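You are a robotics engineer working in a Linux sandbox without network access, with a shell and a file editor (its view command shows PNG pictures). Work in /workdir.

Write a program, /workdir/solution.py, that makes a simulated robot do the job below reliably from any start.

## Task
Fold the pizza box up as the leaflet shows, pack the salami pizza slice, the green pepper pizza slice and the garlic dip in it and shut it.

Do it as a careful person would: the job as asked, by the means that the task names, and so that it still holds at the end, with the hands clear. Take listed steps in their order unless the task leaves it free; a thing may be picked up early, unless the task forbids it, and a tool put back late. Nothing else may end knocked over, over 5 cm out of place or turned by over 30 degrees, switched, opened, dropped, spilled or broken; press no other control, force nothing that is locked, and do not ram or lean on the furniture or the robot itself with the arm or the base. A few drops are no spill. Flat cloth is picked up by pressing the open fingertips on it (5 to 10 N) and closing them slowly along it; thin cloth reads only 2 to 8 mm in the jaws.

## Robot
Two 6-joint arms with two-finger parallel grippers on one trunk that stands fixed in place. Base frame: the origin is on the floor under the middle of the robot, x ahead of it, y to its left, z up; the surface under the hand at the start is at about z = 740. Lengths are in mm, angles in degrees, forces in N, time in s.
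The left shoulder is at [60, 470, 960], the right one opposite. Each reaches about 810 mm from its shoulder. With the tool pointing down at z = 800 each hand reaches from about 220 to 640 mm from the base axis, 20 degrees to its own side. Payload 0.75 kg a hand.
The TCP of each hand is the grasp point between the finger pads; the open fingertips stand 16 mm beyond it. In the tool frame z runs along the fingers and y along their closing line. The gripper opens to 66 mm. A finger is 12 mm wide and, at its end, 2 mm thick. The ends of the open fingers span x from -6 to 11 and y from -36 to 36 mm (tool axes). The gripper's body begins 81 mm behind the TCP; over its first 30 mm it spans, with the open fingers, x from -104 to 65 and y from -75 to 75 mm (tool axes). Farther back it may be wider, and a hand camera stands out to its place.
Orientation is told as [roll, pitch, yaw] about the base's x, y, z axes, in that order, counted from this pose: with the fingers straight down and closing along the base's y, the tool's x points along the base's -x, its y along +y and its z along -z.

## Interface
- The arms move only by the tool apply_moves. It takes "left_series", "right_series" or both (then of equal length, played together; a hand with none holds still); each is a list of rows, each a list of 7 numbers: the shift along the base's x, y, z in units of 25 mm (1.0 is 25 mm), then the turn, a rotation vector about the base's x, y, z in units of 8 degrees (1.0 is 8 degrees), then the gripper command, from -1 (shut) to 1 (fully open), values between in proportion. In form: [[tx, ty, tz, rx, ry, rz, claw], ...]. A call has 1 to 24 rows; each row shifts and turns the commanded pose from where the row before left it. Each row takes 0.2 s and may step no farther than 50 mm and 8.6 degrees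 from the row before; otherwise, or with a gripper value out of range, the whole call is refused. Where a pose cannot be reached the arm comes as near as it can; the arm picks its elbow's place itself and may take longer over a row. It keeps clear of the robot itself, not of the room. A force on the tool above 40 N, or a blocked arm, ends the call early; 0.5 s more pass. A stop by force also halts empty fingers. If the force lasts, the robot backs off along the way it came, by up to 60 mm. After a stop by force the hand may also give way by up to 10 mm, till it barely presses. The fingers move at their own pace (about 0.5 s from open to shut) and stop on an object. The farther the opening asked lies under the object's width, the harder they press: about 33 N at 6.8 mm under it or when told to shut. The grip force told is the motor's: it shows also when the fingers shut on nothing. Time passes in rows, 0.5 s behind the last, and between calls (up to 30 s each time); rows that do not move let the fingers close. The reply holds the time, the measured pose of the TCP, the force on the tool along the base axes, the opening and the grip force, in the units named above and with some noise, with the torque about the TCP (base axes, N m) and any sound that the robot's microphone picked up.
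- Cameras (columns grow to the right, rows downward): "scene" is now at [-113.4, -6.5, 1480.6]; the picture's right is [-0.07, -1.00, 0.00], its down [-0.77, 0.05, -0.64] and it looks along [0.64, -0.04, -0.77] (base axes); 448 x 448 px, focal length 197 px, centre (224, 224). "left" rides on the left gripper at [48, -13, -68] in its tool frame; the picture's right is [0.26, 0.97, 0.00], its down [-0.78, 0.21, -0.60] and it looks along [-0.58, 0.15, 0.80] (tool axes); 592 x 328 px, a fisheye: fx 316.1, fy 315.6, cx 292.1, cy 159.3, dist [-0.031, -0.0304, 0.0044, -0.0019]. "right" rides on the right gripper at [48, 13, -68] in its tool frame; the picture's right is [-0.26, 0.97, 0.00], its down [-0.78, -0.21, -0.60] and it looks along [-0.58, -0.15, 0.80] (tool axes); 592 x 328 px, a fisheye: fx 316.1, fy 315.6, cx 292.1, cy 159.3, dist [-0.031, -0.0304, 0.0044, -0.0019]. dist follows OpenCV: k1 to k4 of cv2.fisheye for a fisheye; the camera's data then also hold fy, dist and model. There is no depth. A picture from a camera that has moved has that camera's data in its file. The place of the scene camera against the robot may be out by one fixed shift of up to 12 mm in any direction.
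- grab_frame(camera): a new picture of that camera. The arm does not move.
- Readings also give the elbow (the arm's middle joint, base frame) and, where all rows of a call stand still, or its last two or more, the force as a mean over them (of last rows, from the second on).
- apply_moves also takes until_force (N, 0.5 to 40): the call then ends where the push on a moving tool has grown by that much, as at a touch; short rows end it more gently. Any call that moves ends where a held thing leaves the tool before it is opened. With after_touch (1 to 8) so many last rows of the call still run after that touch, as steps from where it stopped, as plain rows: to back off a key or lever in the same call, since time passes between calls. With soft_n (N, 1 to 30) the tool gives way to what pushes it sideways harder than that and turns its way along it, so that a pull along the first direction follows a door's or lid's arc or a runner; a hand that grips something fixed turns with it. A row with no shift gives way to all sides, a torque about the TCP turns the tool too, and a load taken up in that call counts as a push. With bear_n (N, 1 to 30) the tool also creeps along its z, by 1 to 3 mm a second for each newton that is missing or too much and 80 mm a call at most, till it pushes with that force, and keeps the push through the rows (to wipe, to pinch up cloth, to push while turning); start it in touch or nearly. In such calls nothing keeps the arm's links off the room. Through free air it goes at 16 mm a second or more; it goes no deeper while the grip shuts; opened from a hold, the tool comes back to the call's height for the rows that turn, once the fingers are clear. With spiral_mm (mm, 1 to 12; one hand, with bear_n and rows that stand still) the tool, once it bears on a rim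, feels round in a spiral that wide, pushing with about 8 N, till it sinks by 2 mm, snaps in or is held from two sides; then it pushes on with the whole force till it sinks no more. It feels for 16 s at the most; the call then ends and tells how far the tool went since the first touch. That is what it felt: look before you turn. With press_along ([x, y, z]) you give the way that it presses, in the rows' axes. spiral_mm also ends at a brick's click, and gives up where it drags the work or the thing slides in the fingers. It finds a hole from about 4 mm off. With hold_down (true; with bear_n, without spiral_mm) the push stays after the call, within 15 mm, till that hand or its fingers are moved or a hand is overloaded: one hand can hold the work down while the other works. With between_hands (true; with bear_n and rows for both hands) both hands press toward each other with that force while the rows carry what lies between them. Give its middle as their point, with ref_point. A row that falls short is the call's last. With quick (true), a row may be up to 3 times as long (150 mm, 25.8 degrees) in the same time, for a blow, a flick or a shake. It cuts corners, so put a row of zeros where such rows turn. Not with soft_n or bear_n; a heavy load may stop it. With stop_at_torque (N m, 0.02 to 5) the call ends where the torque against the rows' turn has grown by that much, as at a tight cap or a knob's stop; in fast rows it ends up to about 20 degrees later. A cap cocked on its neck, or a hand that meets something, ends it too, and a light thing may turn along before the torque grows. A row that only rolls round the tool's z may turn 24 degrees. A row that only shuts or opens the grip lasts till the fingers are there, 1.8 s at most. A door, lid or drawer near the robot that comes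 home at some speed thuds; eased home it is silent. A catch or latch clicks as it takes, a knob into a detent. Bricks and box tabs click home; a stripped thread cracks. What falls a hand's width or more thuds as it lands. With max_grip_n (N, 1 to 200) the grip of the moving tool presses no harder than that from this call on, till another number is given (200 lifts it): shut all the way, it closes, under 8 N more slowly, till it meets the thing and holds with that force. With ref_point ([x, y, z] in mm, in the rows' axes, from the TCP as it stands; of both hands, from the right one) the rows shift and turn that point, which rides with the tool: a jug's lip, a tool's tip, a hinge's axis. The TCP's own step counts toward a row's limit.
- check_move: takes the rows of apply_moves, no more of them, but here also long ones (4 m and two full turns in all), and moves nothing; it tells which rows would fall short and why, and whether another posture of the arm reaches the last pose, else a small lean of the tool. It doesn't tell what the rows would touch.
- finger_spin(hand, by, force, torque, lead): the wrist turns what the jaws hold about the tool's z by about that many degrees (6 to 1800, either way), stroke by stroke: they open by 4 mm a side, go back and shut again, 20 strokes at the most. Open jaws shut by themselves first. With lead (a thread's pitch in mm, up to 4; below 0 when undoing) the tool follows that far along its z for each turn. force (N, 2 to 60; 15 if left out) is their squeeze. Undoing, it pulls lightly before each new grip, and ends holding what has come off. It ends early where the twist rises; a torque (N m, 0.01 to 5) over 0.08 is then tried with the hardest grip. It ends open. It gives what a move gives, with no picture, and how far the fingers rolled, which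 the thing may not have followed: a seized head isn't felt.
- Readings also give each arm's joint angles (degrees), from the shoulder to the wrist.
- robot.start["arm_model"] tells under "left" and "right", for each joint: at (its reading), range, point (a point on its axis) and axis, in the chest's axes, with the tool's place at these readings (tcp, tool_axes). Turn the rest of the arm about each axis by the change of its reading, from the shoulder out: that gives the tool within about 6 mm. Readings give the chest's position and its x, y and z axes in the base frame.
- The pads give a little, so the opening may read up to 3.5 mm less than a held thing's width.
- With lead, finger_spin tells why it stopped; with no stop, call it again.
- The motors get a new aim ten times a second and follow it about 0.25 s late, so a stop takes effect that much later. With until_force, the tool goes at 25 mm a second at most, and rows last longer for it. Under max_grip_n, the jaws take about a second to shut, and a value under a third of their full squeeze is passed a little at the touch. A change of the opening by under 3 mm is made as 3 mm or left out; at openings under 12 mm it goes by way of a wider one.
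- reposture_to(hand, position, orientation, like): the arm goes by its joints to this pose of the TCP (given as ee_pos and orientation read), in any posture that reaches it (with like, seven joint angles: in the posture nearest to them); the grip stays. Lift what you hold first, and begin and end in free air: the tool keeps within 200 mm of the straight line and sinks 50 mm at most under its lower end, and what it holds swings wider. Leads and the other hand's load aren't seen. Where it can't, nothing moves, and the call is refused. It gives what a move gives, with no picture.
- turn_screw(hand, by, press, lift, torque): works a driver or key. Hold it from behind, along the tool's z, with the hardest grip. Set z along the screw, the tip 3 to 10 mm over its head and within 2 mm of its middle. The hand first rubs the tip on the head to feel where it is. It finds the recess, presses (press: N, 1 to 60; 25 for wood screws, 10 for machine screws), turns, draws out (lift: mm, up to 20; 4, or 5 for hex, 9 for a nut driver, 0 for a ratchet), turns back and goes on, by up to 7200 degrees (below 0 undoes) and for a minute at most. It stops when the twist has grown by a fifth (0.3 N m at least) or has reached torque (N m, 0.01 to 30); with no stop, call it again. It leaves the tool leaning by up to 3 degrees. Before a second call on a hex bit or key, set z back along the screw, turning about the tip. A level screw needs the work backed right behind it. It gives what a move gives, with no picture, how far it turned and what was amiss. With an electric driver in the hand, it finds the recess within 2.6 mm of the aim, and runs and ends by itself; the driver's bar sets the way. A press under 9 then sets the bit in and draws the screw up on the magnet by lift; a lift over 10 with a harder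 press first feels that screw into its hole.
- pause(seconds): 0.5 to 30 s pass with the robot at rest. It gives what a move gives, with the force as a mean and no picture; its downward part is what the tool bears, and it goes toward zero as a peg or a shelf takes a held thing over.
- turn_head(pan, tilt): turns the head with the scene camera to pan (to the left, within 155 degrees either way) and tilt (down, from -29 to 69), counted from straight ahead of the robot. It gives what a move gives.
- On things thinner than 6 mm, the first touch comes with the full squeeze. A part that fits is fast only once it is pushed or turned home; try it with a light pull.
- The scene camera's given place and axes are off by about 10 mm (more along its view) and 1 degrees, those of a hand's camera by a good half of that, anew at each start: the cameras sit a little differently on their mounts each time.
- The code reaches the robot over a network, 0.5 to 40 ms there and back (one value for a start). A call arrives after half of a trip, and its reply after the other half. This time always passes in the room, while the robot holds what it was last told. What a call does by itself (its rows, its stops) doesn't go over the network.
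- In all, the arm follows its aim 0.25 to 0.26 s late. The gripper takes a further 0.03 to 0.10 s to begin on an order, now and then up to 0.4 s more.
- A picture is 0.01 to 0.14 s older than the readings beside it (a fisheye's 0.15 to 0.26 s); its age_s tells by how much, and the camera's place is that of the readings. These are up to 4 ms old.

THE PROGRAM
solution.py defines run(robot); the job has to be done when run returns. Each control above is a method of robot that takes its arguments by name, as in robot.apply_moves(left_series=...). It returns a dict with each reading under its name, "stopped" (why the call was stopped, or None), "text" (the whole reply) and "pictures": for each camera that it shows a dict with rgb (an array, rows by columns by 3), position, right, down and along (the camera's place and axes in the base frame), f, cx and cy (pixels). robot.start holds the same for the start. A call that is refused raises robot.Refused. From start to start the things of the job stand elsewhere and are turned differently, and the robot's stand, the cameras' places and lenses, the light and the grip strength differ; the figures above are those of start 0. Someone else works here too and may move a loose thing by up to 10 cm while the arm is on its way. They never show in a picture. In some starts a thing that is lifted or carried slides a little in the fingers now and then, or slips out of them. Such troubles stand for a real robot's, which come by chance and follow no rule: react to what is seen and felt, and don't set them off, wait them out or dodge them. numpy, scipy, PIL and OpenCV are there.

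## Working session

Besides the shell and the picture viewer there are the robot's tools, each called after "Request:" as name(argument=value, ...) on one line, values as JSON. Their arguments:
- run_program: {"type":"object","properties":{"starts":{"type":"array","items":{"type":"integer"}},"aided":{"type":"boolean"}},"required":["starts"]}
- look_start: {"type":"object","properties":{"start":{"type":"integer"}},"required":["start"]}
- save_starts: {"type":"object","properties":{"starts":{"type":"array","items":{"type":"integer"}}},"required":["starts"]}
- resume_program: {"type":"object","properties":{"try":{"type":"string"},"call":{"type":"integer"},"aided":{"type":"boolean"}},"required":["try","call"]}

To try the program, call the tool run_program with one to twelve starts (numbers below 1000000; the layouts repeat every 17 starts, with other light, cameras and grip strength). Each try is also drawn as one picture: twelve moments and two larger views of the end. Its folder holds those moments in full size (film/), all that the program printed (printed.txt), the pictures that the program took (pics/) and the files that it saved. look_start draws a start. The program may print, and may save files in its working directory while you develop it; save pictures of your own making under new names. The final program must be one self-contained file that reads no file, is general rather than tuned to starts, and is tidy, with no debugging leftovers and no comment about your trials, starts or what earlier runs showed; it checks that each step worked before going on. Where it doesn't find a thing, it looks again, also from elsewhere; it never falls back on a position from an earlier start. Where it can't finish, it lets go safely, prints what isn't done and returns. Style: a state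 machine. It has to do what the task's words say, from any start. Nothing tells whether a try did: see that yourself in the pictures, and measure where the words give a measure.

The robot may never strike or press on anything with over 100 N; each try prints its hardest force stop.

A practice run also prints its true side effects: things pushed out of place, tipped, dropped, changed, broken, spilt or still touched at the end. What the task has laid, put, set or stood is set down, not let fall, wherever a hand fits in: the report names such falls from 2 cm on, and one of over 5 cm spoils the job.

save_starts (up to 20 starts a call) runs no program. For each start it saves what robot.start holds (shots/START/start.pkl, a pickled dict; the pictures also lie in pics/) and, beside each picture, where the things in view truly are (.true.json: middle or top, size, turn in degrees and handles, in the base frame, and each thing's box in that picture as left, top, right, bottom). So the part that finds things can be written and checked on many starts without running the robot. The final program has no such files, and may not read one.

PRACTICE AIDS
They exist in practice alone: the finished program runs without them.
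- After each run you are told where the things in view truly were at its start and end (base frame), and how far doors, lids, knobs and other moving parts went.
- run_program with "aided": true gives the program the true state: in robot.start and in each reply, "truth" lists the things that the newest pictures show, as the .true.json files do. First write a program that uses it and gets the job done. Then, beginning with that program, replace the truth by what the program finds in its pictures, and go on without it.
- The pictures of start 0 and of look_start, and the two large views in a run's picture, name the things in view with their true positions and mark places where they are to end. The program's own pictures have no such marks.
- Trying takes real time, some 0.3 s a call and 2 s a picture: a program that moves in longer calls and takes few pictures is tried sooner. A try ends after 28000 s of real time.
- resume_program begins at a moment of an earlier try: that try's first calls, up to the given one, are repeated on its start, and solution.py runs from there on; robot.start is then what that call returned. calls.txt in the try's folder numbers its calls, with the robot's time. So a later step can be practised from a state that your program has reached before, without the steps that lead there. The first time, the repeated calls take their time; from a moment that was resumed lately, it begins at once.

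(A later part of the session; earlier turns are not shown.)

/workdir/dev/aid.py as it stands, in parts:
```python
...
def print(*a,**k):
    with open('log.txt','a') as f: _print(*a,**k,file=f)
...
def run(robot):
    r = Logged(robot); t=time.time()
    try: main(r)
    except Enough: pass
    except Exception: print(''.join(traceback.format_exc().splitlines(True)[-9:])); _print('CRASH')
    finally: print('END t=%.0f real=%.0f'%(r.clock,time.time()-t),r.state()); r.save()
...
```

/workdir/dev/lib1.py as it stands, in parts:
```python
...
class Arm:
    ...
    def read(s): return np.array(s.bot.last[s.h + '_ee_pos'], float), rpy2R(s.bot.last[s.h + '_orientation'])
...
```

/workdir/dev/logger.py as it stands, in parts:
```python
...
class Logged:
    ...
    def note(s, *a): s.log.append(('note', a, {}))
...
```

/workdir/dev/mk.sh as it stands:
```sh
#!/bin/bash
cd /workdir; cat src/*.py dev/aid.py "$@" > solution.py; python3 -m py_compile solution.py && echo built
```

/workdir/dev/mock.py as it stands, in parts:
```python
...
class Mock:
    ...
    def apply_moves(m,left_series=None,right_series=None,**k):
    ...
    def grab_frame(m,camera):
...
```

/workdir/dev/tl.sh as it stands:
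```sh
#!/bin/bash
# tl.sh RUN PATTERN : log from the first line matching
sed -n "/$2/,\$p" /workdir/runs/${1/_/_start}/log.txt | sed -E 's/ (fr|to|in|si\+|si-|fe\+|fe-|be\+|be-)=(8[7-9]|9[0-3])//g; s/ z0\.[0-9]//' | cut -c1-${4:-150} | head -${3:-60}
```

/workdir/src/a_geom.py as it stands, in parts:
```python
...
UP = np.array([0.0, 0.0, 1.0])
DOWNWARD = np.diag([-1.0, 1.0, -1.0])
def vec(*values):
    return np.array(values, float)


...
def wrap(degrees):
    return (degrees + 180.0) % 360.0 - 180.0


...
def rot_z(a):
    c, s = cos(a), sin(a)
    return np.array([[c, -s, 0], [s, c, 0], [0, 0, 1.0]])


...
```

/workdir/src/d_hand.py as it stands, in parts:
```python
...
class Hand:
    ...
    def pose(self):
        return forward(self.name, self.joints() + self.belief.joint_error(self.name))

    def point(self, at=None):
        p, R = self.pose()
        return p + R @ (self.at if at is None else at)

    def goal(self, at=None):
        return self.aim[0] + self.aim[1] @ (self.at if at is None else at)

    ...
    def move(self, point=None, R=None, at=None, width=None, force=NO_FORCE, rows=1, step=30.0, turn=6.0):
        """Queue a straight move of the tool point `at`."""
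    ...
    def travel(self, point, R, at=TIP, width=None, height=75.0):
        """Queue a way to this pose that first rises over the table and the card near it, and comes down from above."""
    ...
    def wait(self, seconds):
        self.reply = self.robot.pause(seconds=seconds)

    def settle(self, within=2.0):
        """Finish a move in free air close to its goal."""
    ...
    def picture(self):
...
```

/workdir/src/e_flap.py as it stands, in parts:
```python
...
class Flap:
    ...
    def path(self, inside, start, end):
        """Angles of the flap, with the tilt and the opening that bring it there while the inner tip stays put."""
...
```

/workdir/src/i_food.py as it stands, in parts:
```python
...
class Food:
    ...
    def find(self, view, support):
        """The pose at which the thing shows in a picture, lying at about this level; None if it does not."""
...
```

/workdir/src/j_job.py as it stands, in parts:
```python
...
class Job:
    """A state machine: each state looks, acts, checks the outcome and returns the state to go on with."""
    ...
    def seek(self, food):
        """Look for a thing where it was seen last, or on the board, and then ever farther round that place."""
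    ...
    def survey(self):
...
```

```bash
cd /workdir && dev/tl.sh 063_43 'pack CK 506' 70 170
```

```text
== pack CK 506 t=942 398,29,742 y179 t0 fl=81
 #510 look l n97 0.93 s1.2 at 399,26,-181 off 3,-6,0.4 
  #510 sal in box m0.38 tip z133.5 w66/0.1 true uv -88,-297 y-179 foot 12 tilt 0
  #513 sal seek m0.94 tip z131.5 w66/0.1 true uv -88,-297 y-179 foot 12 tilt 0 err 8,-8,2.7,2
 #516 look r n242 1.00 s1.3 at 398,28,-181 off 2,-4,0.3 ba=26~1(26) li=-1~1(-1)
  #521 sal hover m0.98 tip z54.7 w66/0.1 true uv -88,-297 y-179 foot 12 tilt 0 err 3,-2,2.4,2
  #529 sal gripped m0.98 tip z15.9 w36/9.8 true uv -85,-296 y-180 foot 12 tilt 0 err 7,-1,2.4,3
  #533 sal held m0.90 tip z69.5 w34/4.5 true uv -34,-24 y-2 foot 66 tilt 0 err 2,-8,1.8,2
 #535 look r n226 1.00 s0.6 at 398,28,-181 off 2,-4,0.3 
  #540 sal set m0.90 tip z6.1 w34/4.0 true uv -32,-27 y-1 foot 3 tilt 0
== pack CK 541 t=990 396,32,741 y179 t0 ba=26 fl=81
 #544 look l n128 0.98 s0.6 at 399,27,-181 off 3,-5,0.2 
  #544 sal in box m0.93 tip z136.8 w66/0.0 true uv -32,-27 y-1 foot 3 tilt 0 err 4,-7,3.3,1
  #544 gre in box m0.43 tip z136.8 w66/0.0 true uv -0,-330 y1 foot 12 tilt 0
  #547 gre seek m0.91 tip z130.1 w66/0.2 true uv -0,-330 y1 foot 12 tilt 0 err 7,-4,2.6,-1
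 #550 look r n247 1.00 s0.9 at 399,28,-181 off 3,-4,0.3 ba=26~1(26) li=-1~1(-1)
  #553 gre hover m0.91 tip z54.8 w66/0.1 true uv -0,-330 y1 foot 12 tilt 0 err 5,-1,3.8,-1
  #557 gre gripped m0.91 tip z18.2 w38/2.1 true uv -2,-329 y0 foot 12 tilt 0 err 4,0,3.8,0
  #563 gre held m0.86 tip z66.2 w38/2.0 true uv 35,-18 y0 foot 60 tilt 0 err 2,0,4.3,-1
 #565 look r n218 1.00 s0.6 at 399,28,-181 off 3,-4,0.3 z-0.0 
  #568 gre set m0.86 tip z5.4 w38/2.6 true uv 35,-19 y2 foot 3 tilt 0
== pack CK 569 t=1021 396,32,741 y179 t0 ba=26 fl=81
 #572 look l n123 1.00 s0.5 at 399,27,-181 off 3,-5,0.1 z-0.0 
  #572 sal in box m0.93 tip z136.5 w66/0.0 true uv -32,-27 y-1 foot 3 tilt 0 err 5,-8,1.1,1
  #572 gre in box m0.90 tip z136.5 w66/0.0 true uv 35,-19 y2 foot 3 tilt 0 err 3,-3,1.5,-1
  #572 gar in box m0.44 tip z136.5 w66/0.0 true uv 94,-311 y-179 foot 12 tilt 0
  #575 gar seek m-1.00 tip z131.0 w66/0.0 true uv 94,-311 y-179 foot 12 tilt 0
  #578 gar seek m0.93 tip z129.4 w66/0.1 true uv 94,-311 y-179 foot 12 tilt 0 err 7,-2,3.7,0
 #581 look r n246 1.00 s0.5 at 399,27,-181 off 3,-5,0.3 z-0.0 ba=26~1(26) li=-1~1(-1)
  #587 gar hover m0.98 tip z69.0 w66/0.0 true uv 94,-311 y-179 foot 12 tilt 0 err 4,-3,-1.1,0
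  #590 gar gripped m0.98 tip z21.6 w48/6.5 true uv 94,-310 y-180 foot 12 tilt 0 err 4,-2,-1.1,0
  #595 gar held m0.94 tip z77.3 w48/6.8 true uv -7,45 y152 foot 68 tilt 1 err 0,-4,-0.6,0
 #597 look r n217 1.00 s0.5 at 399,27,-181 off 3,-5,0.3 z-0.0 
  #602 gar set m0.94 tip z17.4 w48/6.6 true uv -3,50 y152 foot 8 tilt 1
== pack CK 603 t=1057 396,32,741 y179 t0 ba=26 fl=81
 #606 look l n117 0.97 s0.4 at 399,27,-181 off 3,-5,0.2 z-0.0 
  #606 sal in box m0.93 tip z135.3 w66/0.0 true uv -32,-27 y-1 foot 3 tilt 0 err 4,-7,3.1,2
  #606 gre in box m0.90 tip z135.3 w66/0.0 true uv 35,-19 y2 foot 3 tilt 0 err 3,-3,1.5,-1
  #606 gar in box m0.92 tip z135.3 w66/0.0 true uv -3,51 y151 foot 3 tilt 0 err 3,7,9.5,0
== shut CK 606 t=1062 396,32,741 y179 t0 fl=81 wi+=90 wi-=94
 #609 look l n84 0.99 s0.6 at 399,28,-181 off 3,-4,0.2 z-0.0 
 #615 look r n245 1.00 s0.4 at 399,28,-181 off 3,-4,0.2 z-0.0 ba=26~1(26) li=-1~1(-1)
  #620 a150 p1,-5,110 F6,7,2 w0/19 396,32,741 y179 t0 ba=91 li=58 fl=81 wi+=90 wi-=94
  #623 guide p-0,-75,84 F4,-5,2 w26/0 396,33,741 y179 t0 li=70 fl=113 wi+=90 wi-=94
  #624 a163 p1,-11,84 F7,9,3 w0/18 396,32,741 y179 t0 li=77 fl=114 wi+=90 wi-=94
  #625 guide p0,-75,74 F-1,-0,2 w26/0 396,32,741 y179 t0 li=77 fl=113 wi+=90 wi-=94
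  #626 a166 p1,-11,79 F6,8,2 w0/18 396,31,741 y179 t0 li=80 fl=112 wi+=90 wi-=94
  #627 guide p-1,-76,65 F-1,0,2 w26/0 396,31,741 y179 t0 li=81 fl=110 wi+=90 wi-=94
  #628 a170 p-0,-11,71 F7,8,2 w0/19 397,28,741 y179 t0 li=84 fl=107 wi+=90 wi-=93
  #630 a174 p-0,-13,65 F6,7,2 w0/19 397,28,741 y179 t0 li=87 fl=91 wi+=90 wi-=93
  #631 down p0,-10,51 F-4,-9,9 w0/18 397,26,741 y179 t0 ba=88 li=95 fl=85 wi+=90 wi-=93
  #633 off p-3,50,140 F-6,-5,-0 w0/19 396,21,741 y179 t0 ba=88 li=95 fl=85 wi-=93
 #637 look r n147 0.94 s3.0 at 400,24,-181 off 4,3,0.2 ba=85~1(88) li=93~1(95)
END t=1139 real=1379 396,21,741 y179 t0 
```

View /workdir/runs/063_start43/film.png

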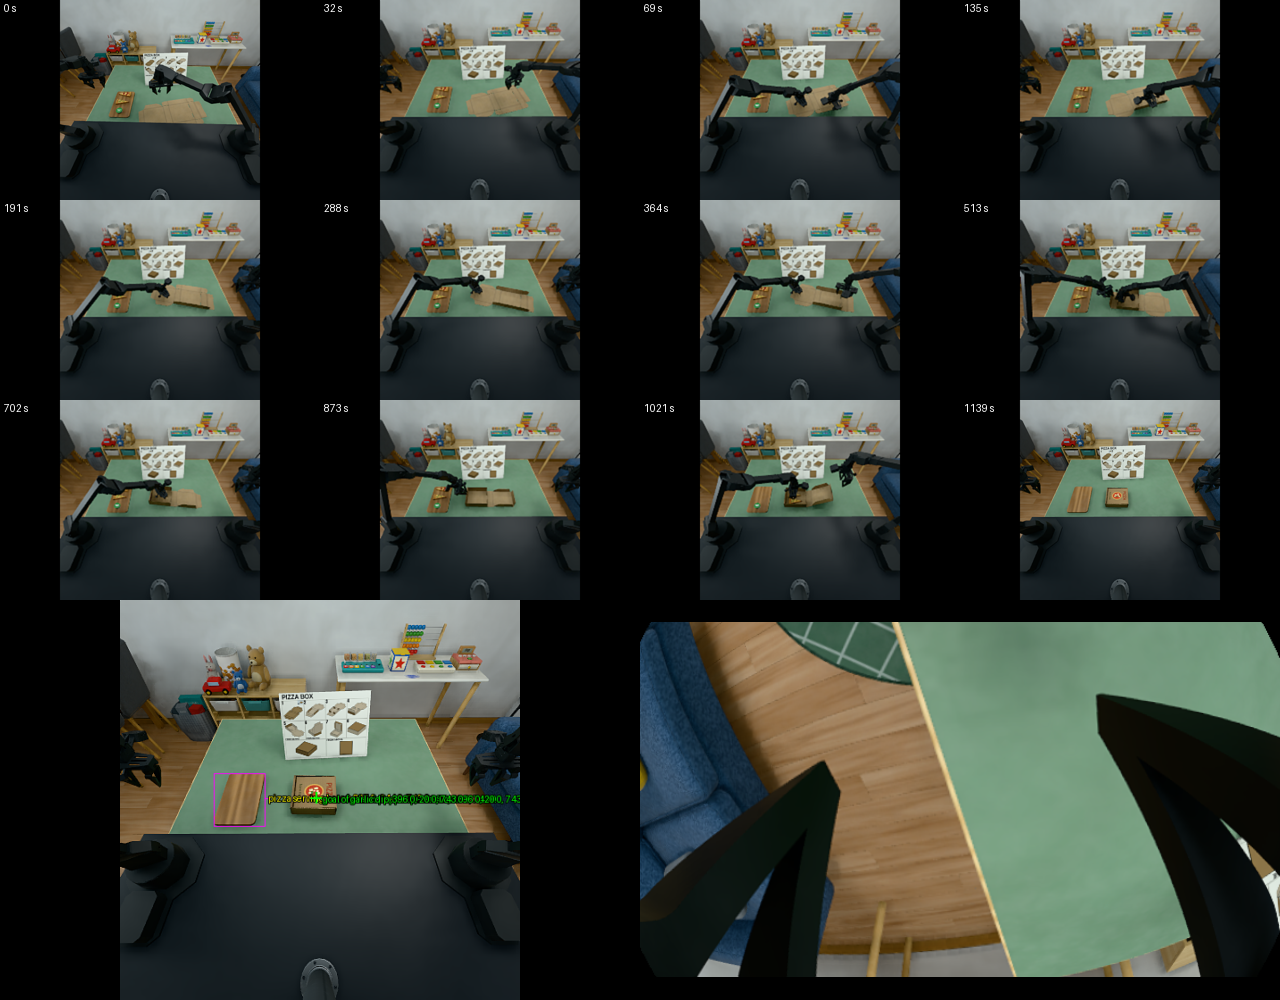

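```bash
cd /workdir && for s in 34 37 38 41 45; do echo "--- $s"; grep -E '^  #[0-9]+ (sal|gre|gar) (hover|gripped|held|set)|STOP|^pack:' runs/063_start$s/log.txt | cut -c1-130 | tail -n +1 | awk '/sal|gre|gar|pack|#[5-9][0-9][0-9]/' | head -24; done
```

```text
--- 34
  #630 sal hover m0.98 tip z59.0 w66/0.0 true uv -218,-225 y-178 foot 12 tilt 0 err -2,3,1.3,2
  #639 sal gripped m0.98 tip z16.2 w38/2.3 true uv -213,-225 y-180 foot 12 tilt 0 err 3,3,1.3,4
  #646 sal held m0.86 tip z65.0 w38/2.0 true uv -85,-3 y-26 foot 54 tilt 8 err -2,-5,7.4,2
#652 STOP stopped in row 5 (left hand): the held thing left the tool; the commanded pose is now the 
pack: stopped in row 5 (left hand): the held thing left the tool; the commanded pose is now the measured one
pack: the left hand is held up
  #701 sal hover m0.98 tip z55.6 w66/0.0 true uv -331,-123 y158 foot 12 tilt 0 err -3,3,2.1,2
  #708 sal gripped m0.98 tip z16.7 w35/10.8 true uv -331,-122 y158 foot 12 tilt 0 err -3,4,2.1,2
  #714 sal held m0.91 tip z70.0 w35/4.7 true uv -83,-0 y-22 foot 60 tilt 8 err 1,-5,6.7,2
  #719 sal set m0.91 tip z6.5 w34/2.5 true uv -35,-28 y-3 foot -4 tilt 6
  #735 gre hover m0.91 tip z49.7 w66/0.0 true uv -351,-72 y-40 foot 12 tilt 0 err -1,3,3.2,-1
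  #739 gre gripped m0.91 tip z16.9 w38/7.8 true uv -350,-72 y-40 foot 12 tilt 0 err 0,3,3.2,-1
  #744 gre held m0.88 tip z68.3 w37/3.6 true uv 31,-17 y2 foot 61 tilt 1 err -1,1,5.2,-2
  #751 gre set m0.88 tip z4.4 w37/2.9 true uv 35,-22 y2 foot -4 tilt 3
pack: the box does not look as it should
pack: the box is not in view
pack: the box is not in view
--- 37
  #511 sal hover m0.98 tip z56.6 w66/0.0 true uv -48,-408 y-179 foot 12 tilt 0 err -4,8,2.1,2
  #515 sal gripped m0.98 tip z16.7 w36/7.6 true uv -51,-408 y-179 foot 12 tilt 0 err -7,8,2.1,2
  #521 sal held m0.93 tip z68.0 w35/2.8 true uv -33,-24 y-2 foot 63 tilt 1 err 3,2,2.4,2
  #526 sal set m0.93 tip z6.9 w35/3.1 true uv -34,-25 y-2 foot 3 tilt 1
  #542 gre hover m0.91 tip z54.3 w66/0.0 true uv 39,-440 y1 foot 12 tilt 0 err -3,6,3.5,-0
  #549 gre gripped m0.91 tip z20.6 w38/10.1 true uv 36,-440 y0 foot 12 tilt 0 err -7,7,3.5,1
  #553 gre held m0.84 tip z68.2 w39/2.2 true uv -40,-166 y-12 foot 37 tilt 16 err 6,-7,-0.4,-3
pack: the box does not look as it should
  #581 gre hover m0.91 tip z56.4 w66/0.1 true uv -132,-577 y-12 foot 12 tilt 0 err -3,5,3.9,-0
  #589 gre gripped m0.91 tip z18.7 w39/7.7 true uv -132,-574 y-12 foot 12 tilt 0 err -4,7,3.9,-0
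pack: the left hand cannot reach [ 323. -108.  825.]
  #613 gre hover m0.91 tip z56.8 w66/0.0 true uv -132,-576 y-12 foot 12 tilt 0 err -2,6,4.1,-0
  #622 gre gripped m0.91 tip z16.2 w38/8.6 true uv -131,-577 y-12 foot 12 tilt 0 err -1,5,4.1,-0
pack: the left hand cannot reach [ 323. -108.  825.]
  #646 gre hover m0.91 tip z56.1 w66/0.0 true uv -129,-578 y-11 foot 12 tilt 0 err -3,6,3.9,-0
  #650 gre gripped m0.91 tip z17.9 w39/9.4 true uv -128,-579 y-11 foot 12 tilt 0 err -2,6,3.9,-0
pack: the left hand cannot reach [ 323. -108.  825.]
  #676 gre hover m0.91 tip z55.4 w66/0.1 true uv -131,-578 y-11 foot 12 tilt 0 err -2,6,4.1,0
  #680 gre gripped m0.91 tip z20.3 w35/8.0 true uv -132,-579 y-11 foot 12 tilt 0 err -3,5,4.1,0
pack: the left hand cannot reach [ 324. -108.  825.]
--- 38
#709 STOP stopped in row 11 (right hand): the held thing left the tool; the commanded pose is now th
#710 STOP stopped in row 1 (right hand): the held thing left the tool; the commanded pose is now the
  #868 sal hover m0.98 tip z54.8 w66/0.0 true uv -109,-246 y179 foot 12 tilt 0 err 6,3,3.4,1
  #876 sal gripped m0.98 tip z18.2 w34/2.7 true uv -109,-247 y179 foot 12 tilt 0 err 6,2,3.4,1
  #880 sal held m0.87 tip z69.3 w34/4.2 true uv -28,-26 y-1 foot 64 tilt 1 err 12,-3,3.3,0
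  #884 sal set m0.87 tip z7.6 w34/3.8 true uv -28,-26 y-1 foot 3 tilt 0
  #898 gre hover m0.91 tip z54.1 w66/0.1 true uv -23,-281 y-1 foot 12 tilt 0 err 6,4,3.4,-1
  #903 gre gripped m0.91 tip z16.7 w37/2.9 true uv -23,-282 y-1 foot 12 tilt 0 err 6,3,3.4,-1
  #906 gre held m0.85 tip z70.6 w37/3.5 true uv 38,-19 y0 foot 67 tilt 0 err 11,3,3.7,-3
  #913 gre set m0.85 tip z7.0 w37/3.2 true uv 38,-17 y2 foot 3 tilt 0
  #930 gar hover m0.99 tip z66.1 w66/0.0 true uv 72,-266 y179 foot 12 tilt 0 err 6,1,-0.7,0
  #934 gar gripped m0.99 tip z23.6 w50/7.0 true uv 72,-266 y179 foot 12 tilt 0 err 6,1,-0.7,0
  #937 gar held m0.98 tip z79.6 w50/6.2 true uv 6,42 y158 foot 67 tilt 0 err 12,-1,1.3,0
  #944 gar set m0.98 tip z15.8 w50/6.0 true uv 8,38 y159 foot 3 tilt 1
  #960 gar hover m0.96 tip z78.2 w66/0.0 true uv 8,38 y159 foot 3 tilt 0 err 12,-1,1.7,0
  #969 gar gripped m0.96 tip z16.9 w50/5.8 true uv 8,40 y159 foot 3 tilt 0 err 12,1,1.7,0
  #973 gar held m0.97 tip z77.6 w50/6.3 true uv 6,43 y158 foot 62 tilt 1 err 11,0,1.7,0
  #977 gar set m0.97 tip z19.1 w50/5.8 true uv 6,43 y158 foot 4 tilt 1
  #991 gar hover m0.96 tip z77.3 w66/0.1 true uv 6,43 y158 foot 3 tilt 0 err 12,-1,1.6,0
  #998 gar hover m0.97 tip z81.5 w66/0.2 true uv 6,43 y158 foot 3 tilt 0 err 11,-0,1.5,0
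  #1005 gar gripped m0.97 tip z16.0 w50/6.3 true uv 6,42 y157 foot 3 tilt 0 err 11,-1,1.5,0
pack: the left hand is held up
  #1032 gar hover m0.96 tip z76.3 w66/0.0 true uv 3,44 y158 foot 3 tilt 0 err 11,0,0.8,0
  #1036 gar hover m0.97 tip z73.7 w66/0.0 true uv 3,44 y158 foot 3 tilt 0 err 11,-0,1.8,0
--- 41
  #553 sal hover m0.98 tip z55.9 w66/0.1 true uv -159,-344 y179 foot 12 tilt 0 err 6,2,3.4,1
  #557 sal gripped m0.98 tip z16.1 w35/3.9 true uv -157,-344 y179 foot 12 tilt 0 err 8,2,3.4,1
  #561 sal held m0.85 tip z69.9 w33/2.7 true uv -31,-32 y0 foot 61 tilt 1 err 9,-3,4.9,1
  #568 sal set m0.85 tip z11.5 w33/2.6 true uv -31,-25 y0 foot 3 tilt 0
  #582 gre hover m0.91 tip z46.5 w66/0.0 true uv -73,-379 y-1 foot 12 tilt 0 err 7,3,4.0,-2
  #586 gre hover m0.90 tip z56.1 w66/0.2 true uv -73,-379 y-1 foot 12 tilt 0 err 7,3,3.5,-2
  #590 gre gripped m0.90 tip z17.9 w39/7.1 true uv -74,-379 y-2 foot 12 tilt 0 err 5,3,3.5,-1
  #596 gre held m0.88 tip z69.7 w37/3.3 true uv 35,-20 y1 foot 57 tilt 4 err 9,-1,4.5,-3
  #603 gre set m0.88 tip z15.3 w37/2.6 true uv 34,-19 y3 foot 3 tilt 3
  #617 gar hover m0.97 tip z65.7 w66/0.1 true uv 23,-364 y179 foot 12 tilt 0 err 6,0,0.4,0
  #626 gar gripped m0.97 tip z20.4 w48/6.1 true uv 25,-367 y178 foot 12 tilt 0 err 8,-3,0.4,0
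pack: the left hand is held up
  #653 gar hover m0.96 tip z68.8 w66/0.0 true uv 19,-366 y178 foot 12 tilt 0 err 5,-0,0.4,0
  #656 gar gripped m0.96 tip z22.5 w50/4.5 true uv 20,-367 y178 foot 12 tilt 0 err 6,-1,0.4,0
  #662 gar held m0.94 tip z77.9 w50/5.2 true uv 2,43 y136 foot 66 tilt 1 err 9,-1,2.0,0
  #668 gar set m0.94 tip z15.0 w50/4.3 true uv 1,46 y136 foot 3 tilt 1
--- 45
  #627 sal hover m0.98 tip z57.0 w66/0.2 true uv -229,-280 y179 foot 12 tilt 0 err 1,0,2.7,2
  #634 sal gripped m0.98 tip z17.2 w36/2.4 true uv -229,-279 y179 foot 12 tilt 0 err 1,1,2.7,2
  #638 sal held m0.82 tip z67.7 w36/3.7 true uv -33,-25 y-2 foot 59 tilt 7 err 2,-4,8.4,2
  #642 sal set m0.82 tip z5.4 w35/3.2 true uv -34,-24 y-2 foot 3 tilt 0
  #659 gre hover m0.91 tip z55.1 w66/0.0 true uv -142,-314 y-1 foot 12 tilt 0 err 2,1,4.4,-0
  #667 gre gripped m0.91 tip z18.3 w37/9.3 true uv -138,-314 y0 foot 12 tilt 0 err 7,1,4.4,-1
  #673 gre held m0.81 tip z69.4 w37/5.0 true uv 35,-18 y2 foot 63 tilt 1 err 2,1,4.6,-1
  #680 gre set m0.81 tip z8.3 w37/4.9 true uv 39,-19 y2 foot 3 tilt 0
  #694 gar hover m0.99 tip z70.0 w66/0.1 true uv -48,-299 y179 foot 12 tilt 0 err 2,-1,-0.3,0
  #697 gar hover m0.99 tip z64.3 w66/0.1 true uv -48,-299 y179 foot 12 tilt 0 err 2,-1,-0.0,0
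  #706 gar gripped m0.99 tip z23.3 w49/4.7 true uv -46,-303 y179 foot 12 tilt 0 err 4,-5,-0.0,0
#707 STOP stopped in row 8 (left hand): the held thing left the tool; the commanded pose is now the 
pack: stopped in row 8 (left hand): the held thing left the tool; the commanded pose is now the measured one
  #730 gar hover m0.96 tip z67.2 w66/0.1 true uv -43,-321 y-175 foot 12 tilt 0 err 1,-1,0.2,0
  #736 gar gripped m0.96 tip z22.3 w49/4.1 true uv -40,-324 y-174 foot 12 tilt 0 err 4,-4,0.2,0
#737 STOP stopped in row 11 (left hand): the held thing left the tool; the commanded pose is now the
pack: stopped in row 11 (left hand): the held thing left the tool; the commanded pose is now the measured one
pack: the garlic dip is not to be found
pack: the garlic dip is not to be found
pack: the garlic dip is not to be found
```

```bash
cd /workdir && cat > dev/e48.py <<'E'
def main(r):
    J=Job(r); J.survey(); L=J.left; B=J.belief
    x=round(r.T['pizza box']['centre'][0])
    G={539:(200,200,200),496:(12,18,18),406:(6.5,6.5,12),322:(2,3,8)}[x]
    for f,g in zip(J.foods,G):
        J.seek(f)
        R=rot_z(f.pose[3]+(180 if abs(wrap(f.pose[3]-90))<90 else 0) if not f.round else -90)@DOWNWARD
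        for _ in range(2):
            L.travel(f.pose[:3]+28*UP,R,width=66).settle(); f.pose=f.find(L.picture(),f.pose[2]-f.height); f.note(L,'hover',f.pose)
        L.move(f.pose[:3]+14*UP,width=66,rows=2).settle(1.5)
        L.move(f.pose[:3]-(f.depth+2)*UP,rows=4).settle(1.5)
        L.width=0
        q=r.apply_moves(left_series=[[0,0,0.002,0,0,0,-1]],max_grip_n=g); t0=q['clock']; o=[]
        for k in range(24):
            o.append('%.2f:%.1f/%.1f'%(q['clock']-t0,q['left_opening'],q['left_finger_force']))
            time.sleep(0.06)
            q=r.grab_frame(camera='left')
            if 'left_opening' not in q: print(q.keys()); break
        print(g,' '.join(o))
        L.wait(2); p=L.goal()
        L.move(p+60*UP,step=12).run(); f.note(L,'up',f.find(L.picture(),L.point()[2]+f.depth-f.height))
        L.move(p+60*UP+vec(-60,80,0)).move(p+60*UP).run(); L.wait(3); f.note(L,'moved',f.find(L.picture(),L.point()[2]+f.depth-f.height))
        L.move(p,step=12).run(); L.move(width=66).move(rows=2).move(p+80*UP).run(True); f.note(L,'back',f.find(L.picture(),752))
        print(r.now.get(f.name))
E
dev/mk.sh dev/e48.py
```

```text
built
```

Request:
run_program(starts=[34,35,41,43], aided=true)

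```text
start 34: the program ran to its end; ended at 28 s after 19 calls; force stops 0; side effects: none; picture: runs/064_start34/film.png
truly, at the start (base frame, mm): pizza box middle [539.0, -265.0, 741.0], turned 5.0 degrees; salami pizza slice middle [636.0, 243.0, 761.0], turned -90.0 degrees; pizza box inside top [539.0, -264.0, 743.0], turned 5.0 degrees; green pepper pizza slice middle [549.0, 242.0, 761.0], turned 90.0 degrees; garlic dip middle [454.0, 243.0, 764.0], turned -90.0 degrees; pizza box left back ear middle [418.0, -160.0, 741.0], turned to 0.0 degrees (shut 90.0, open 0.0); pizza box left side middle [428.0, -275.0, 741.0], turned to 0.0 degrees (shut 90.0, open 0.0); pizza box left lid wing middle [417.0, -45.0, 741.0], turned to 0.0 degrees (shut 90.0, open 0.0); pizza box back wall middle [528.0, -149.0, 741.0], turned to -0.0 degrees (shut 90.0, open 0.0); pizza box lid flap middle [508.0, 67.0, 741.0], turned to 0.0 degrees (shut 90.0, open 0.0); pizza box lid middle [518.0, -39.0, 741.0], turned to 0.0 degrees (shut 90.0, open 0.0); pizza box left front ear middle [439.0, -392.0, 741.0], turned to -0.0 degrees (shut 90.0, open 0.0)
truly, at the end (base frame, mm): pizza box middle [539.0, -265.0, 741.0], turned 5.0 degrees; salami pizza slice middle [636.0, 243.0, 761.0], turned -90.0 degrees; pizza box inside top [539.0, -264.0, 743.0], turned 5.0 degrees; green pepper pizza slice middle [549.0, 242.0, 761.0], turned 90.0 degrees; garlic dip middle [454.0, 243.0, 764.0], turned -90.0 degrees; pizza box back wall middle [528.0, -149.0, 741.0], turned to -0.0 degrees (shut 90.0, open 0.0); pizza box right back ear middle [639.0, -140.0, 741.0], turned to 0.0 degrees (shut 90.0, open 0.0); pizza box right side middle [650.0,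 -255.0, 741.0], turned to 0.0 degrees (shut 90.0, open 0.0); pizza serving board middle [544.0, 243.0, 746.0], turned -90.0 degrees; pizza box left back ear middle [418.0, -160.0, 741.0], turned to 0.0 degrees (shut 90.0, open 0.0); pizza box left side middle [428.0, -275.0, 741.0], turned to 0.0 degrees (shut 90.0, open 0.0); pizza box lid middle [518.0, -39.0, 741.0], turned to 0.0 degrees (shut 90.0, open 0.0); pizza box front wall middle [549.0, -381.0, 741.0], turned to -0.0 degrees (shut 90.0, open 0.0); pizza box right lid wing middle [618.0, -26.0, 741.0], turned to 0.0 degrees (shut 90.0, open 0.0); pizza box right front ear middle [660.0, -372.0, 741.0], turned to -0.0 degrees (shut 90.0, open 0.0); pizza box wall top middle [552.0, -409.0, 741.0], turned to -0.0 degrees (shut 90.0, open 0.0)
truly, parts that move: pizza box left back ear turns from 90 (shut) to 0 (open) degrees: 0 at the start, 0 to 0 on the way, 0 at the end; pizza box left side turns from 90 (shut) to 0 (open) degrees: 0 at the start, 0 to 0 on the way, 0 at the end; pizza box left lid wing turns from 90 (shut) to 0 (open) degrees: 0 at the start, 0 to 0 on the way, 0 at the end; pizza box back wall turns from 90 (shut) to 0 (open) degrees: -0 at the start, -0 to -0 on the way, -0 at the end; pizza box lid flap turns from 90 (shut) to 0 (open) degrees: 0 at the start, 0 to 0 on the way, 0 at the end; pizza box lid turns from 90 (shut) to 0 (open) degrees: 0 at the start, 0 to 0 on the way, 0 at the end; pizza box left front ear turns from 90 (shut) to 0 (open) degrees: -0 at the start, -0 to -0 on the way, -0 at the end; pizza box inner wall turns from 90 (shut) to 0 (open) degrees: 0 at the start, 0 to 0 on the way, 0 at the end
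CRASH

start 35: the program ran to its end; ended at 26 s after 19 calls; force stops 0; side effects: none; picture: runs/064_start35/film.png
truly, at the start (base frame, mm): pizza box middle [496.0, -273.0, 741.0], turned 10.0 degrees; salami pizza slice middle [642.0, 240.0, 761.0], turned -90.0 degrees; pizza box inside top [495.0, -272.0, 743.0], turned 10.0 degrees; green pepper pizza slice middle [555.0, 239.0, 761.0], turned 90.0 degrees; garlic dip middle [460.0, 240.0, 764.0], turned -90.0 degrees; pizza box left lid wing middle [355.0, -65.0, 741.0], turned to 0.0 degrees (shut 90.0, open 0.0); pizza box left back ear middle [366.0, -179.0, 741.0], turned to 0.0 degrees (shut 90.0, open 0.0); pizza box lid middle [455.0, -50.0, 741.0], turned to 0.0 degrees (shut 90.0, open 0.0); pizza box left side middle [386.0, -293.0, 741.0], turned to 0.0 degrees (shut 90.0, open 0.0); pizza box back wall middle [475.0, -159.0, 741.0], turned to -0.0 degrees (shut 90.0, open 0.0); pizza box lid flap middle [436.0, 55.0, 741.0], turned to 0.0 degrees (shut 90.0, open 0.0); pizza box right lid wing middle [554.0, -28.0, 741.0], turned to 0.0 degrees (shut 90.0, open 0.0)
truly, at the end (base frame, mm): pizza box middle [496.0, -273.0, 741.0], turned 10.0 degrees; salami pizza slice middle [642.0, 240.0, 761.0], turned -90.0 degrees; pizza box inside top [495.0, -272.0, 743.0], turned 10.0 degrees; green pepper pizza slice middle [555.0, 239.0, 761.0], turned 90.0 degrees; garlic dip middle [460.0, 240.0, 764.0], turned -90.0 degrees; pizza box back wall middle [475.0, -159.0, 741.0], turned to -0.0 degrees (shut 90.0, open 0.0); pizza serving board middle [550.0, 240.0, 746.0], turned -90.0 degrees; pizza box right side middle [605.0, -253.0, 741.0], turned to 0.0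 degrees (shut 90.0, open 0.0); pizza box right back ear middle [584.0, -140.0, 741.0], turned to 0.0 degrees (shut 90.0, open 0.0); pizza box left back ear middle [366.0, -179.0, 741.0], turned to 0.0 degrees (shut 90.0, open 0.0); pizza box left side middle [386.0, -293.0, 741.0], turned to 0.0 degrees (shut 90.0, open 0.0); pizza box lid middle [455.0, -50.0, 741.0], turned to 0.0 degrees (shut 90.0, open 0.0); pizza box front wall middle [516.0, -388.0, 741.0], turned to -0.0 degrees (shut 90.0, open 0.0); pizza box right lid wing middle [554.0, -28.0, 741.0], turned to 0.0 degrees (shut 90.0, open 0.0); pizza box right front ear middle [626.0, -369.0, 741.0], turned to -0.0 degrees (shut 90.0, open 0.0); pizza box wall top middle [521.0, -415.0, 741.0], turned to -0.0 degrees (shut 90.0, open 0.0)
truly, parts that move: pizza box left lid wing turns from 90 (shut) to 0 (open) degrees: 0 at the start, 0 to 0 on the way, 0 at the end; pizza box left back ear turns from 90 (shut) to 0 (open) degrees: 0 at the start, 0 to 0 on the way, 0 at the end; pizza box lid turns from 90 (shut) to 0 (open) degrees: 0 at the start, 0 to 0 on the way, 0 at the end; pizza box left side turns from 90 (shut) to 0 (open) degrees: 0 at the start, 0 to 0 on the way, 0 at the end; pizza box back wall turns from 90 (shut) to 0 (open) degrees: -0 at the start, -0 to -0 on the way, -0 at the end; pizza box lid flap turns from 90 (shut) to 0 (open) degrees: 0 at the start, 0 to 0 on the way, 0 at the end; pizza box right lid wing turns from 90 (shut) to 0 (open) degrees: 0 at the start, 0 to 0 on the way, 0 at the end; pizza box left front ear turns from 90 (shut) to 0 (open) degrees: -0 at the start, -0 to -0 on the way, -0 at the end
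CRASH

start 41: the program ran to its end; ended at 117 s after 104 calls; force stops 0; side effects: none; picture: runs/064_start41/film.png
truly, at the start (base frame, mm): pizza box middle [406.0, -88.0, 741.0], turned 3.0 degrees; salami pizza slice middle [542.0, 390.0, 761.0], turned -90.0 degrees; pizza box inside top [406.0, -86.0, 743.0], turned 3.0 degrees; green pepper pizza slice middle [455.0, 389.0, 761.0], turned 90.0 degrees; garlic dip middle [360.0, 390.0, 764.0], turned -90.0 degrees; pizza box left side middle [295.0, -95.0, 741.0], turned to 0.0 degrees (shut 90.0, open 0.0); pizza serving board middle [450.0, 390.0, 746.0], turned -90.0 degrees; pizza box left back ear middle [289.0, 21.0, 741.0], turned to 0.0 degrees (shut 90.0, open 0.0); pizza box back wall middle [399.0, 28.0, 741.0], turned to -0.0 degrees (shut 90.0, open 0.0); pizza box lid flap middle [387.0, 245.0, 741.0], turned to 0.0 degrees (shut 90.0, open 0.0); pizza box right side middle [517.0, -82.0, 741.0], turned to 0.0 degrees (shut 90.0, open 0.0); pizza box front wall middle [413.0, -204.0, 741.0], turned to -0.0 degrees (shut 90.0, open 0.0); pizza box right back ear middle [510.0, 34.0, 741.0], turned to 0.0 degrees (shut 90.0, open 0.0); pizza box left front ear middle [302.0, -212.0, 741.0], turned to -0.0 degrees (shut 90.0, open 0.0); pizza box lid middle [393.0, 139.0, 741.0], turned to 0.0 degrees (shut 90.0, open 0.0); pizza box left lid wing middle [292.0, 136.0, 741.0], turned to 0.0 degrees (shut 90.0, open 0.0)
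truly, at the end (base frame, mm): pizza box middle [406.0, -88.0, 741.0], turned 3.0 degrees; salami pizza slice middle [527.0, 392.0, 761.0], turned -90.0 degrees; pizza box inside top [406.0, -86.0, 743.0], turned 3.0 degrees; green pepper pizza slice middle [440.0, 388.0, 761.0], turned 90.0 degrees; garlic dip middle [347.0, 389.0, 764.0], turned -89.0 degrees; pizza box back wall middle [399.0, 28.0, 741.0], turned to -0.0 degrees (shut 90.0, open 0.0); pizza serving board middle [435.0, 389.0, 746.0], turned -90.0 degrees; pizza box right back ear middle [510.0, 34.0, 741.0], turned to 0.0 degrees (shut 90.0, open 0.0); pizza box right side middle [517.0, -82.0, 741.0], turned to 0.0 degrees (shut 90.0, open 0.0); pizza box lid flap middle [387.0, 245.0, 741.0], turned to 0.0 degrees (shut 90.0, open 0.0); pizza box left back ear middle [289.0, 21.0, 741.0], turned to 0.0 degrees (shut 90.0, open 0.0); pizza box left side middle [295.0, -95.0, 741.0], turned to 0.0 degrees (shut 90.0, open 0.0); pizza box lid middle [393.0, 139.0, 741.0], turned to 0.0 degrees (shut 90.0, open 0.0); pizza box front wall middle [413.0, -204.0, 741.0], turned to -0.0 degrees (shut 90.0, open 0.0); pizza box right lid wing middle [494.0, 148.0, 741.0], turned to 0.0 degrees (shut 90.0, open 0.0); pizza box right front ear middle [524.0, -199.0, 741.0], turned to -0.0 degrees (shut 90.0, open 0.0)
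truly, parts that move: pizza box left side turns from 90 (shut) to 0 (open) degrees: 0 at the start, 0 to 0 on the way, 0 at the end; pizza box left back ear turns from 90 (shut) to 0 (open) degrees: 0 at the start, 0 to 0 on the way, 0 at the end; pizza box back wall turns from 90 (shut) to 0 (open) degrees: -0 at the start, -0 to -0 on the way, -0 at the end; pizza box lid flap turns from 90 (shut) to 0 (open) degrees: 0 at the start, 0 to 0 on the way, 0 at the end; pizza box right side turns from 90 (shut) to 0 (open) degrees: 0 at the start, 0 to 0 on the way, 0 at the end; pizza box front wall turns from 90 (shut) to 0 (open) degrees: -0 at the start, -0 to -0 on the way, -0 at the end; pizza box right back ear turns from 90 (shut) to 0 (open) degrees: 0 at the start, 0 to 0 on the way, 0 at the end; pizza box left front ear turns from 90 (shut) to 0 (open) degrees: -0 at the start, -0 to -0 on the way, -0 at the end

start 43: the program ran to its end; ended at 119 s after 100 calls; force stops 0; side effects: pz salami broken; picture: runs/064_start43/film.png
truly, at the start (base frame, mm): pizza box middle [322.0, -167.0, 741.0], turned 12.0 degrees; salami pizza slice middle [489.0, 345.0, 761.0], turned -90.0 degrees; pizza box inside top [322.0, -166.0, 743.0], turned 12.0 degrees; green pepper pizza slice middle [402.0, 344.0, 761.0], turned 90.0 degrees; garlic dip middle [307.0, 345.0, 764.0], turned -90.0 degrees; pizza box right back ear middle [408.0, -32.0, 741.0], turned to 0.0 degrees (shut 90.0, open 0.0); pizza box back wall middle [299.0, -53.0, 741.0], turned to -0.0 degrees (shut 90.0, open 0.0); pizza box right lid wing middle [375.0, 79.0, 741.0], turned to 0.0 degrees (shut 90.0, open 0.0); pizza box lid middle [277.0, 55.0, 741.0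], turned to -0.0 degrees (shut 90.0, open 0.0); pizza serving board middle [397.0, 344.0, 746.0], turned -90.0 degrees; pizza box right side middle [431.0, -145.0, 741.0], turned to 0.0 degrees (shut 90.0, open 0.0); pizza box left back ear middle [190.0, -76.0, 741.0], turned to 0.0 degrees (shut 90.0, open 0.0); pizza box left lid wing middle [177.0, 38.0, 741.0], turned to 0.0 degrees (shut 90.0, open 0.0); pizza box lid flap middle [255.0, 160.0, 741.0], turned to 0.0 degrees (shut 90.0, open 0.0); pizza box left side middle [213.0, -190.0, 741.0], turned to -0.0 degrees (shut 90.0, open 0.0); pizza box right front ear middle [455.0, -260.0, 741.0], turned to -0.0 degrees (shut 90.0, open 0.0)
truly, at the end (base frame, mm): pizza box middle [322.0, -167.0, 741.0], turned 12.0 degrees; salami pizza slice middle [456.0, 343.0, 759.0], turned -91.0 degrees; pizza box inside top [322.0, -166.0, 743.0], turned 12.0 degrees; green pepper pizza slice middle [402.0, 343.0, 761.0], turned 93.0 degrees; garlic dip middle [304.0, 344.0, 764.0], turned -91.0 degrees; pizza box back wall middle [299.0, -53.0, 741.0], turned to -0.0 degrees (shut 90.0, open 0.0); pizza serving board middle [397.0, 344.0, 746.0], turned -90.0 degrees; pizza box right back ear middle [408.0, -32.0, 741.0], turned to 0.0 degrees (shut 90.0, open 0.0); pizza box right side middle [431.0, -145.0, 741.0], turned to 0.0 degrees (shut 90.0, open 0.0); pizza box left back ear middle [190.0, -76.0, 741.0], turned to 0.0 degrees (shut 90.0, open 0.0); pizza box left side middle [213.0, -190.0, 741.0], turned to -0.0 degrees (shut 90.0, open 0.0); pizza box lid middle [277.0, 55.0, 741.0], turned to -0.0 degrees (shut 90.0, open 0.0); pizza box front wall middle [346.0, -281.0, 741.0], turned to -0.0 degrees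 (shut 90.0, open 0.0); pizza box lid flap middle [255.0, 160.0, 741.0], turned to 0.0 degrees (shut 90.0, open 0.0); pizza box right lid wing middle [375.0, 79.0, 741.0], turned to 0.0 degrees (shut 90.0, open 0.0); pizza box right front ear middle [455.0, -260.0, 741.0], turned to -0.0 degrees (shut 90.0, open 0.0)
truly, parts that move: pizza box right back ear turns from 90 (shut) to 0 (open) degrees: 0 at the start, 0 to 0 on the way, 0 at the end; pizza box back wall turns from 90 (shut) to 0 (open) degrees: -0 at the start, -0 to -0 on the way, -0 at the end; pizza box right lid wing turns from 90 (shut) to 0 (open) degrees: 0 at the start, 0 to 0 on the way, 0 at the end; pizza box lid turns from 90 (shut) to 0 (open) degrees: -0 at the start, -0 to -0 on the way, -0 at the end; pizza box right side turns from 90 (shut) to 0 (open) degrees: 0 at the start, 0 to 0 on the way, 0 at the end; pizza box left back ear turns from 90 (shut) to 0 (open) degrees: 0 at the start, 0 to 0 on the way, 0 at the end; pizza box left lid wing turns from 90 (shut) to 0 (open) degrees: 0 at the start, 0 to 0 on the way, 0 at the end; pizza box lid flap turns from 90 (shut) to 0 (open) degrees: 0 at the start, 0 to 0 on the way, 0 at the end
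```

```bash
cd /workdir && for s in 41 43; do tail -n +5 runs/064_start$s/log.txt | cut -c1-420; done; tail -3 runs/064_start34/log.txt
```

```text
  #16 sal seek m0.93 tip z128.7 w66/0.1 true uv 160,453 y-3 foot 12 tilt 0 err -1,3,-5.8,5
  #20 sal hover m0.88 tip z45.0 w66/0.1 true uv 160,453 y-3 foot 12 tilt 0 err -1,1,-1.1,5
  #26 sal hover m0.90 tip z53.2 w66/0.1 true uv 160,453 y-3 foot 12 tilt 0 err -2,2,-1.2,5
dict_keys(['stopped', 'text', 'taken', 'truth', 'pictures'])
6.5 0.00:36.7/5.1
  #37 sal up m0.90 tip z67.3 w35/4.6 true uv 156,453 y-4 foot 67 tilt 1 err 1,-1,-1.6,3
  #41 sal moved m0.90 tip z68.5 w35/5.1 true uv 157,454 y-4 foot 68 tilt 0 err 0,-1,-1.4,4
  #45 sal back m0.93 tip z88.0 w66/0.0 true uv 150,454 y-4 foot 12 tilt 0 err -3,3,-2.3,5
{'name': 'salami pizza slice', 'centre': [532.0, 391.0, 761.0], 'size': [115.0, 56.0, 18.0], 'yaw': -91.0, 'tilt': 0, 'foot_top_z': [752.0, 770.0]}
  #48 gre seek m0.89 tip z130.9 w66/0.1 true uv 66,492 y177 foot 12 tilt 0 err -6,0,-2.1,3
  #52 gre hover m0.90 tip z49.4 w66/0.1 true uv 66,492 y177 foot 12 tilt 0 err 0,4,-0.6,1
  #55 gre hover m0.90 tip z50.7 w66/0.1 true uv 66,492 y177 foot 12 tilt 0 err -0,3,-0.2,1
dict_keys(['stopped', 'text', 'taken', 'truth', 'pictures'])
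6.5 0.00:39.4/5.2
  #65 gre up m0.83 tip z69.9 w38/4.1 true uv 67,491 y176 foot 68 tilt 0 err 1,1,0.5,0
  #69 gre moved m0.83 tip z70.9 w38/4.7 true uv 66,489 y176 foot 69 tilt 1 err 2,2,0.3,0
  #73 gre back m0.91 tip z91.5 w66/0.0 true uv 60,491 y177 foot 12 tilt 0 err -2,6,-1.6,1
{'name': 'green pepper pizza slice', 'centre': [440.0, 388.0, 761.0], 'size': [115.0, 56.0, 18.0], 'yaw': 90.0, 'tilt': 0, 'foot_top_z': [752.0, 770.0]}
  #76 gar seek m0.92 tip z129.8 w66/0.1 true uv -33,479 y-3 foot 12 tilt 0 err 4,-2,8.3,0
  #82 gar hover m0.95 tip z74.9 w66/0.0 true uv -33,479 y-3 foot 12 tilt 0 err -2,4,-1.4,0
  #86 gar hover m0.95 tip z60.9 w66/0.1 true uv -33,479 y-3 foot 12 tilt 0 err -2,3,-1.6,0
dict_keys(['stopped', 'text', 'taken', 'truth', 'pictures'])
12 0.00:48.6/11.7
  #96 gar up m0.89 tip z79.4 w49/10.7 true uv -36,479 y-3 foot 72 tilt 1 err -0,3,-0.2,0
  #100 gar moved m0.88 tip z77.5 w49/11.5 true uv -37,479 y-3 foot 70 tilt 1 err 0,3,-0.2,0
  #104 gar back m0.96 tip z100.3 w66/0.1 true uv -34,479 y-2 foot 12 tilt 0 err -3,5,-1.5,0
{'name': 'garlic dip', 'centre': [347.0, 389.0, 764.0], 'size': [51.0, 51.0, 24.0], 'yaw': -89.0, 'tilt': 0, 'foot_top_z': [752.0, 776.0]}
END t=118 real=109 406,-88,741 y3 t0 
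  #16 sal seek m0.94 tip z128.0 w66/0.1 true uv 266,449 y-12 foot 12 tilt 0 err -13,-5,-2.0,-4
  #21 sal hover m0.96 tip z50.0 w66/0.1 true uv 266,449 y-12 foot 12 tilt 0 err -1,2,0.5,-4
  #24 sal hover m0.94 tip z52.2 w66/0.1 true uv 266,449 y-12 foot 12 tilt 0 err -2,3,0.4,-4
dict_keys(['stopped', 'text', 'taken', 'truth', 'pictures'])
2 0.00:48.5/1.5
  #32 sal up m-1.00 tip z72.1 w20/0.1 true uv 265,449 y-13 foot 12 tilt 0
  #36 sal moved m0.44 tip z72.7 w0/7.2 true uv 265,449 y-13 foot 12 tilt 0
  #40 sal back m0.96 tip z92.4 w66/0.1 true uv 233,454 y-13 foot 10 tilt 0 err -4,7,-1.6,-4
{'name': 'salami pizza slice', 'centre': [456.0, 343.0, 759.0], 'size': [115.0, 56.0, 18.0], 'yaw': -91.0, 'tilt': 0, 'foot_top_z': [750.0, 768.0]}
  #43 gre seek m0.90 tip z130.1 w66/0.2 true uv 188,500 y168 foot 12 tilt 0 err -9,7,2.7,-7
  #46 gre hover m0.90 tip z54.6 w66/0.0 true uv 188,500 y168 foot 12 tilt 0 err -1,5,2.1,-7
  #50 gre hover m0.90 tip z54.9 w66/0.0 true uv 188,500 y168 foot 12 tilt 0 err -1,6,2.6,-7
dict_keys(['stopped', 'text', 'taken', 'truth', 'pictures'])
3 0.00:38.2/7.6
  #64 gre up m0.82 tip z74.3 w37/4.1 true uv 186,500 y170 foot 73 tilt 0 err 0,5,3.2,-8
  #68 gre moved m0.82 tip z73.3 w37/4.0 true uv 186,500 y171 foot 72 tilt 0 err 1,5,3.2,-8
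  #72 gre back m0.91 tip z95.0 w66/0.1 true uv 187,500 y171 foot 12 tilt 0 err -3,6,1.0,-7
{'name': 'green pepper pizza slice', 'centre': [402.0, 343.0, 761.0], 'size': [115.0, 56.0, 18.0], 'yaw': 93.0, 'tilt': 0, 'foot_top_z': [752.0, 770.0]}
  #75 gar seek m0.96 tip z129.8 w66/0.1 true uv 92,504 y-12 foot 12 tilt 0 err 0,20,15.7,0
  #80 gar hover m0.96 tip z81.0 w66/0.0 true uv 92,504 y-12 foot 12 tilt 0 err -4,5,-0.3,0
  #84 gar hover m0.95 tip z64.7 w66/0.1 true uv 92,504 y-12 foot 12 tilt 0 err -1,5,-1.2,0
dict_keys(['stopped', 'text', 'taken', 'truth', 'pictures'])
8 0.00:48.0/8.7
  #92 gar up m0.89 tip z80.1 w48/9.0 true uv 89,505 y-13 foot 74 tilt 0 err -0,4,-1.0,0
  #96 gar moved m0.89 tip z78.0 w48/8.9 true uv 89,505 y-13 foot 71 tilt 0 err -0,4,-0.2,0
  #100 gar back m0.96 tip z101.2 w66/0.1 true uv 89,504 y-13 foot 12 tilt 0 err -2,6,-1.1,0
{'name': 'garlic dip', 'centre': [304.0, 344.0, 764.0], 'size': [51.0, 51.0, 24.0], 'yaw': -91.0, 'tilt': 0, 'foot_top_z': [752.0, 776.0]}
END t=119 real=104 322,-167,741 y12 t0 
sol.Trouble: the left hand cannot reach [638. 222. 821.]

END t=28 real=22 539,-265,741 y5 t0 
```

```bash
cd /workdir && python3 - <<'E'
import sys; sys.path.insert(0,'dev')
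s=open('dev/e48.py').read()
s=s.replace("{539:(200,200,200),496:(12,18,18),406:(6.5,6.5,12),322:(2,3,8)}","{406:(10,13,18),322:(17,23,200)}").replace("(f.depth+2)","f.depth")
a=s.index("        for k in range(24)"); b=s.index("        L.wait(2)")
s=s[:a]+"        print(g,q['left_opening'],q['left_finger_force'])\n"+s[b:]
s=s.replace("        print(r.now.get(f.name))\n","")
open('dev/e48.py','w').write(s)
E
dev/mk.sh dev/e48.py
```

```text
built
```

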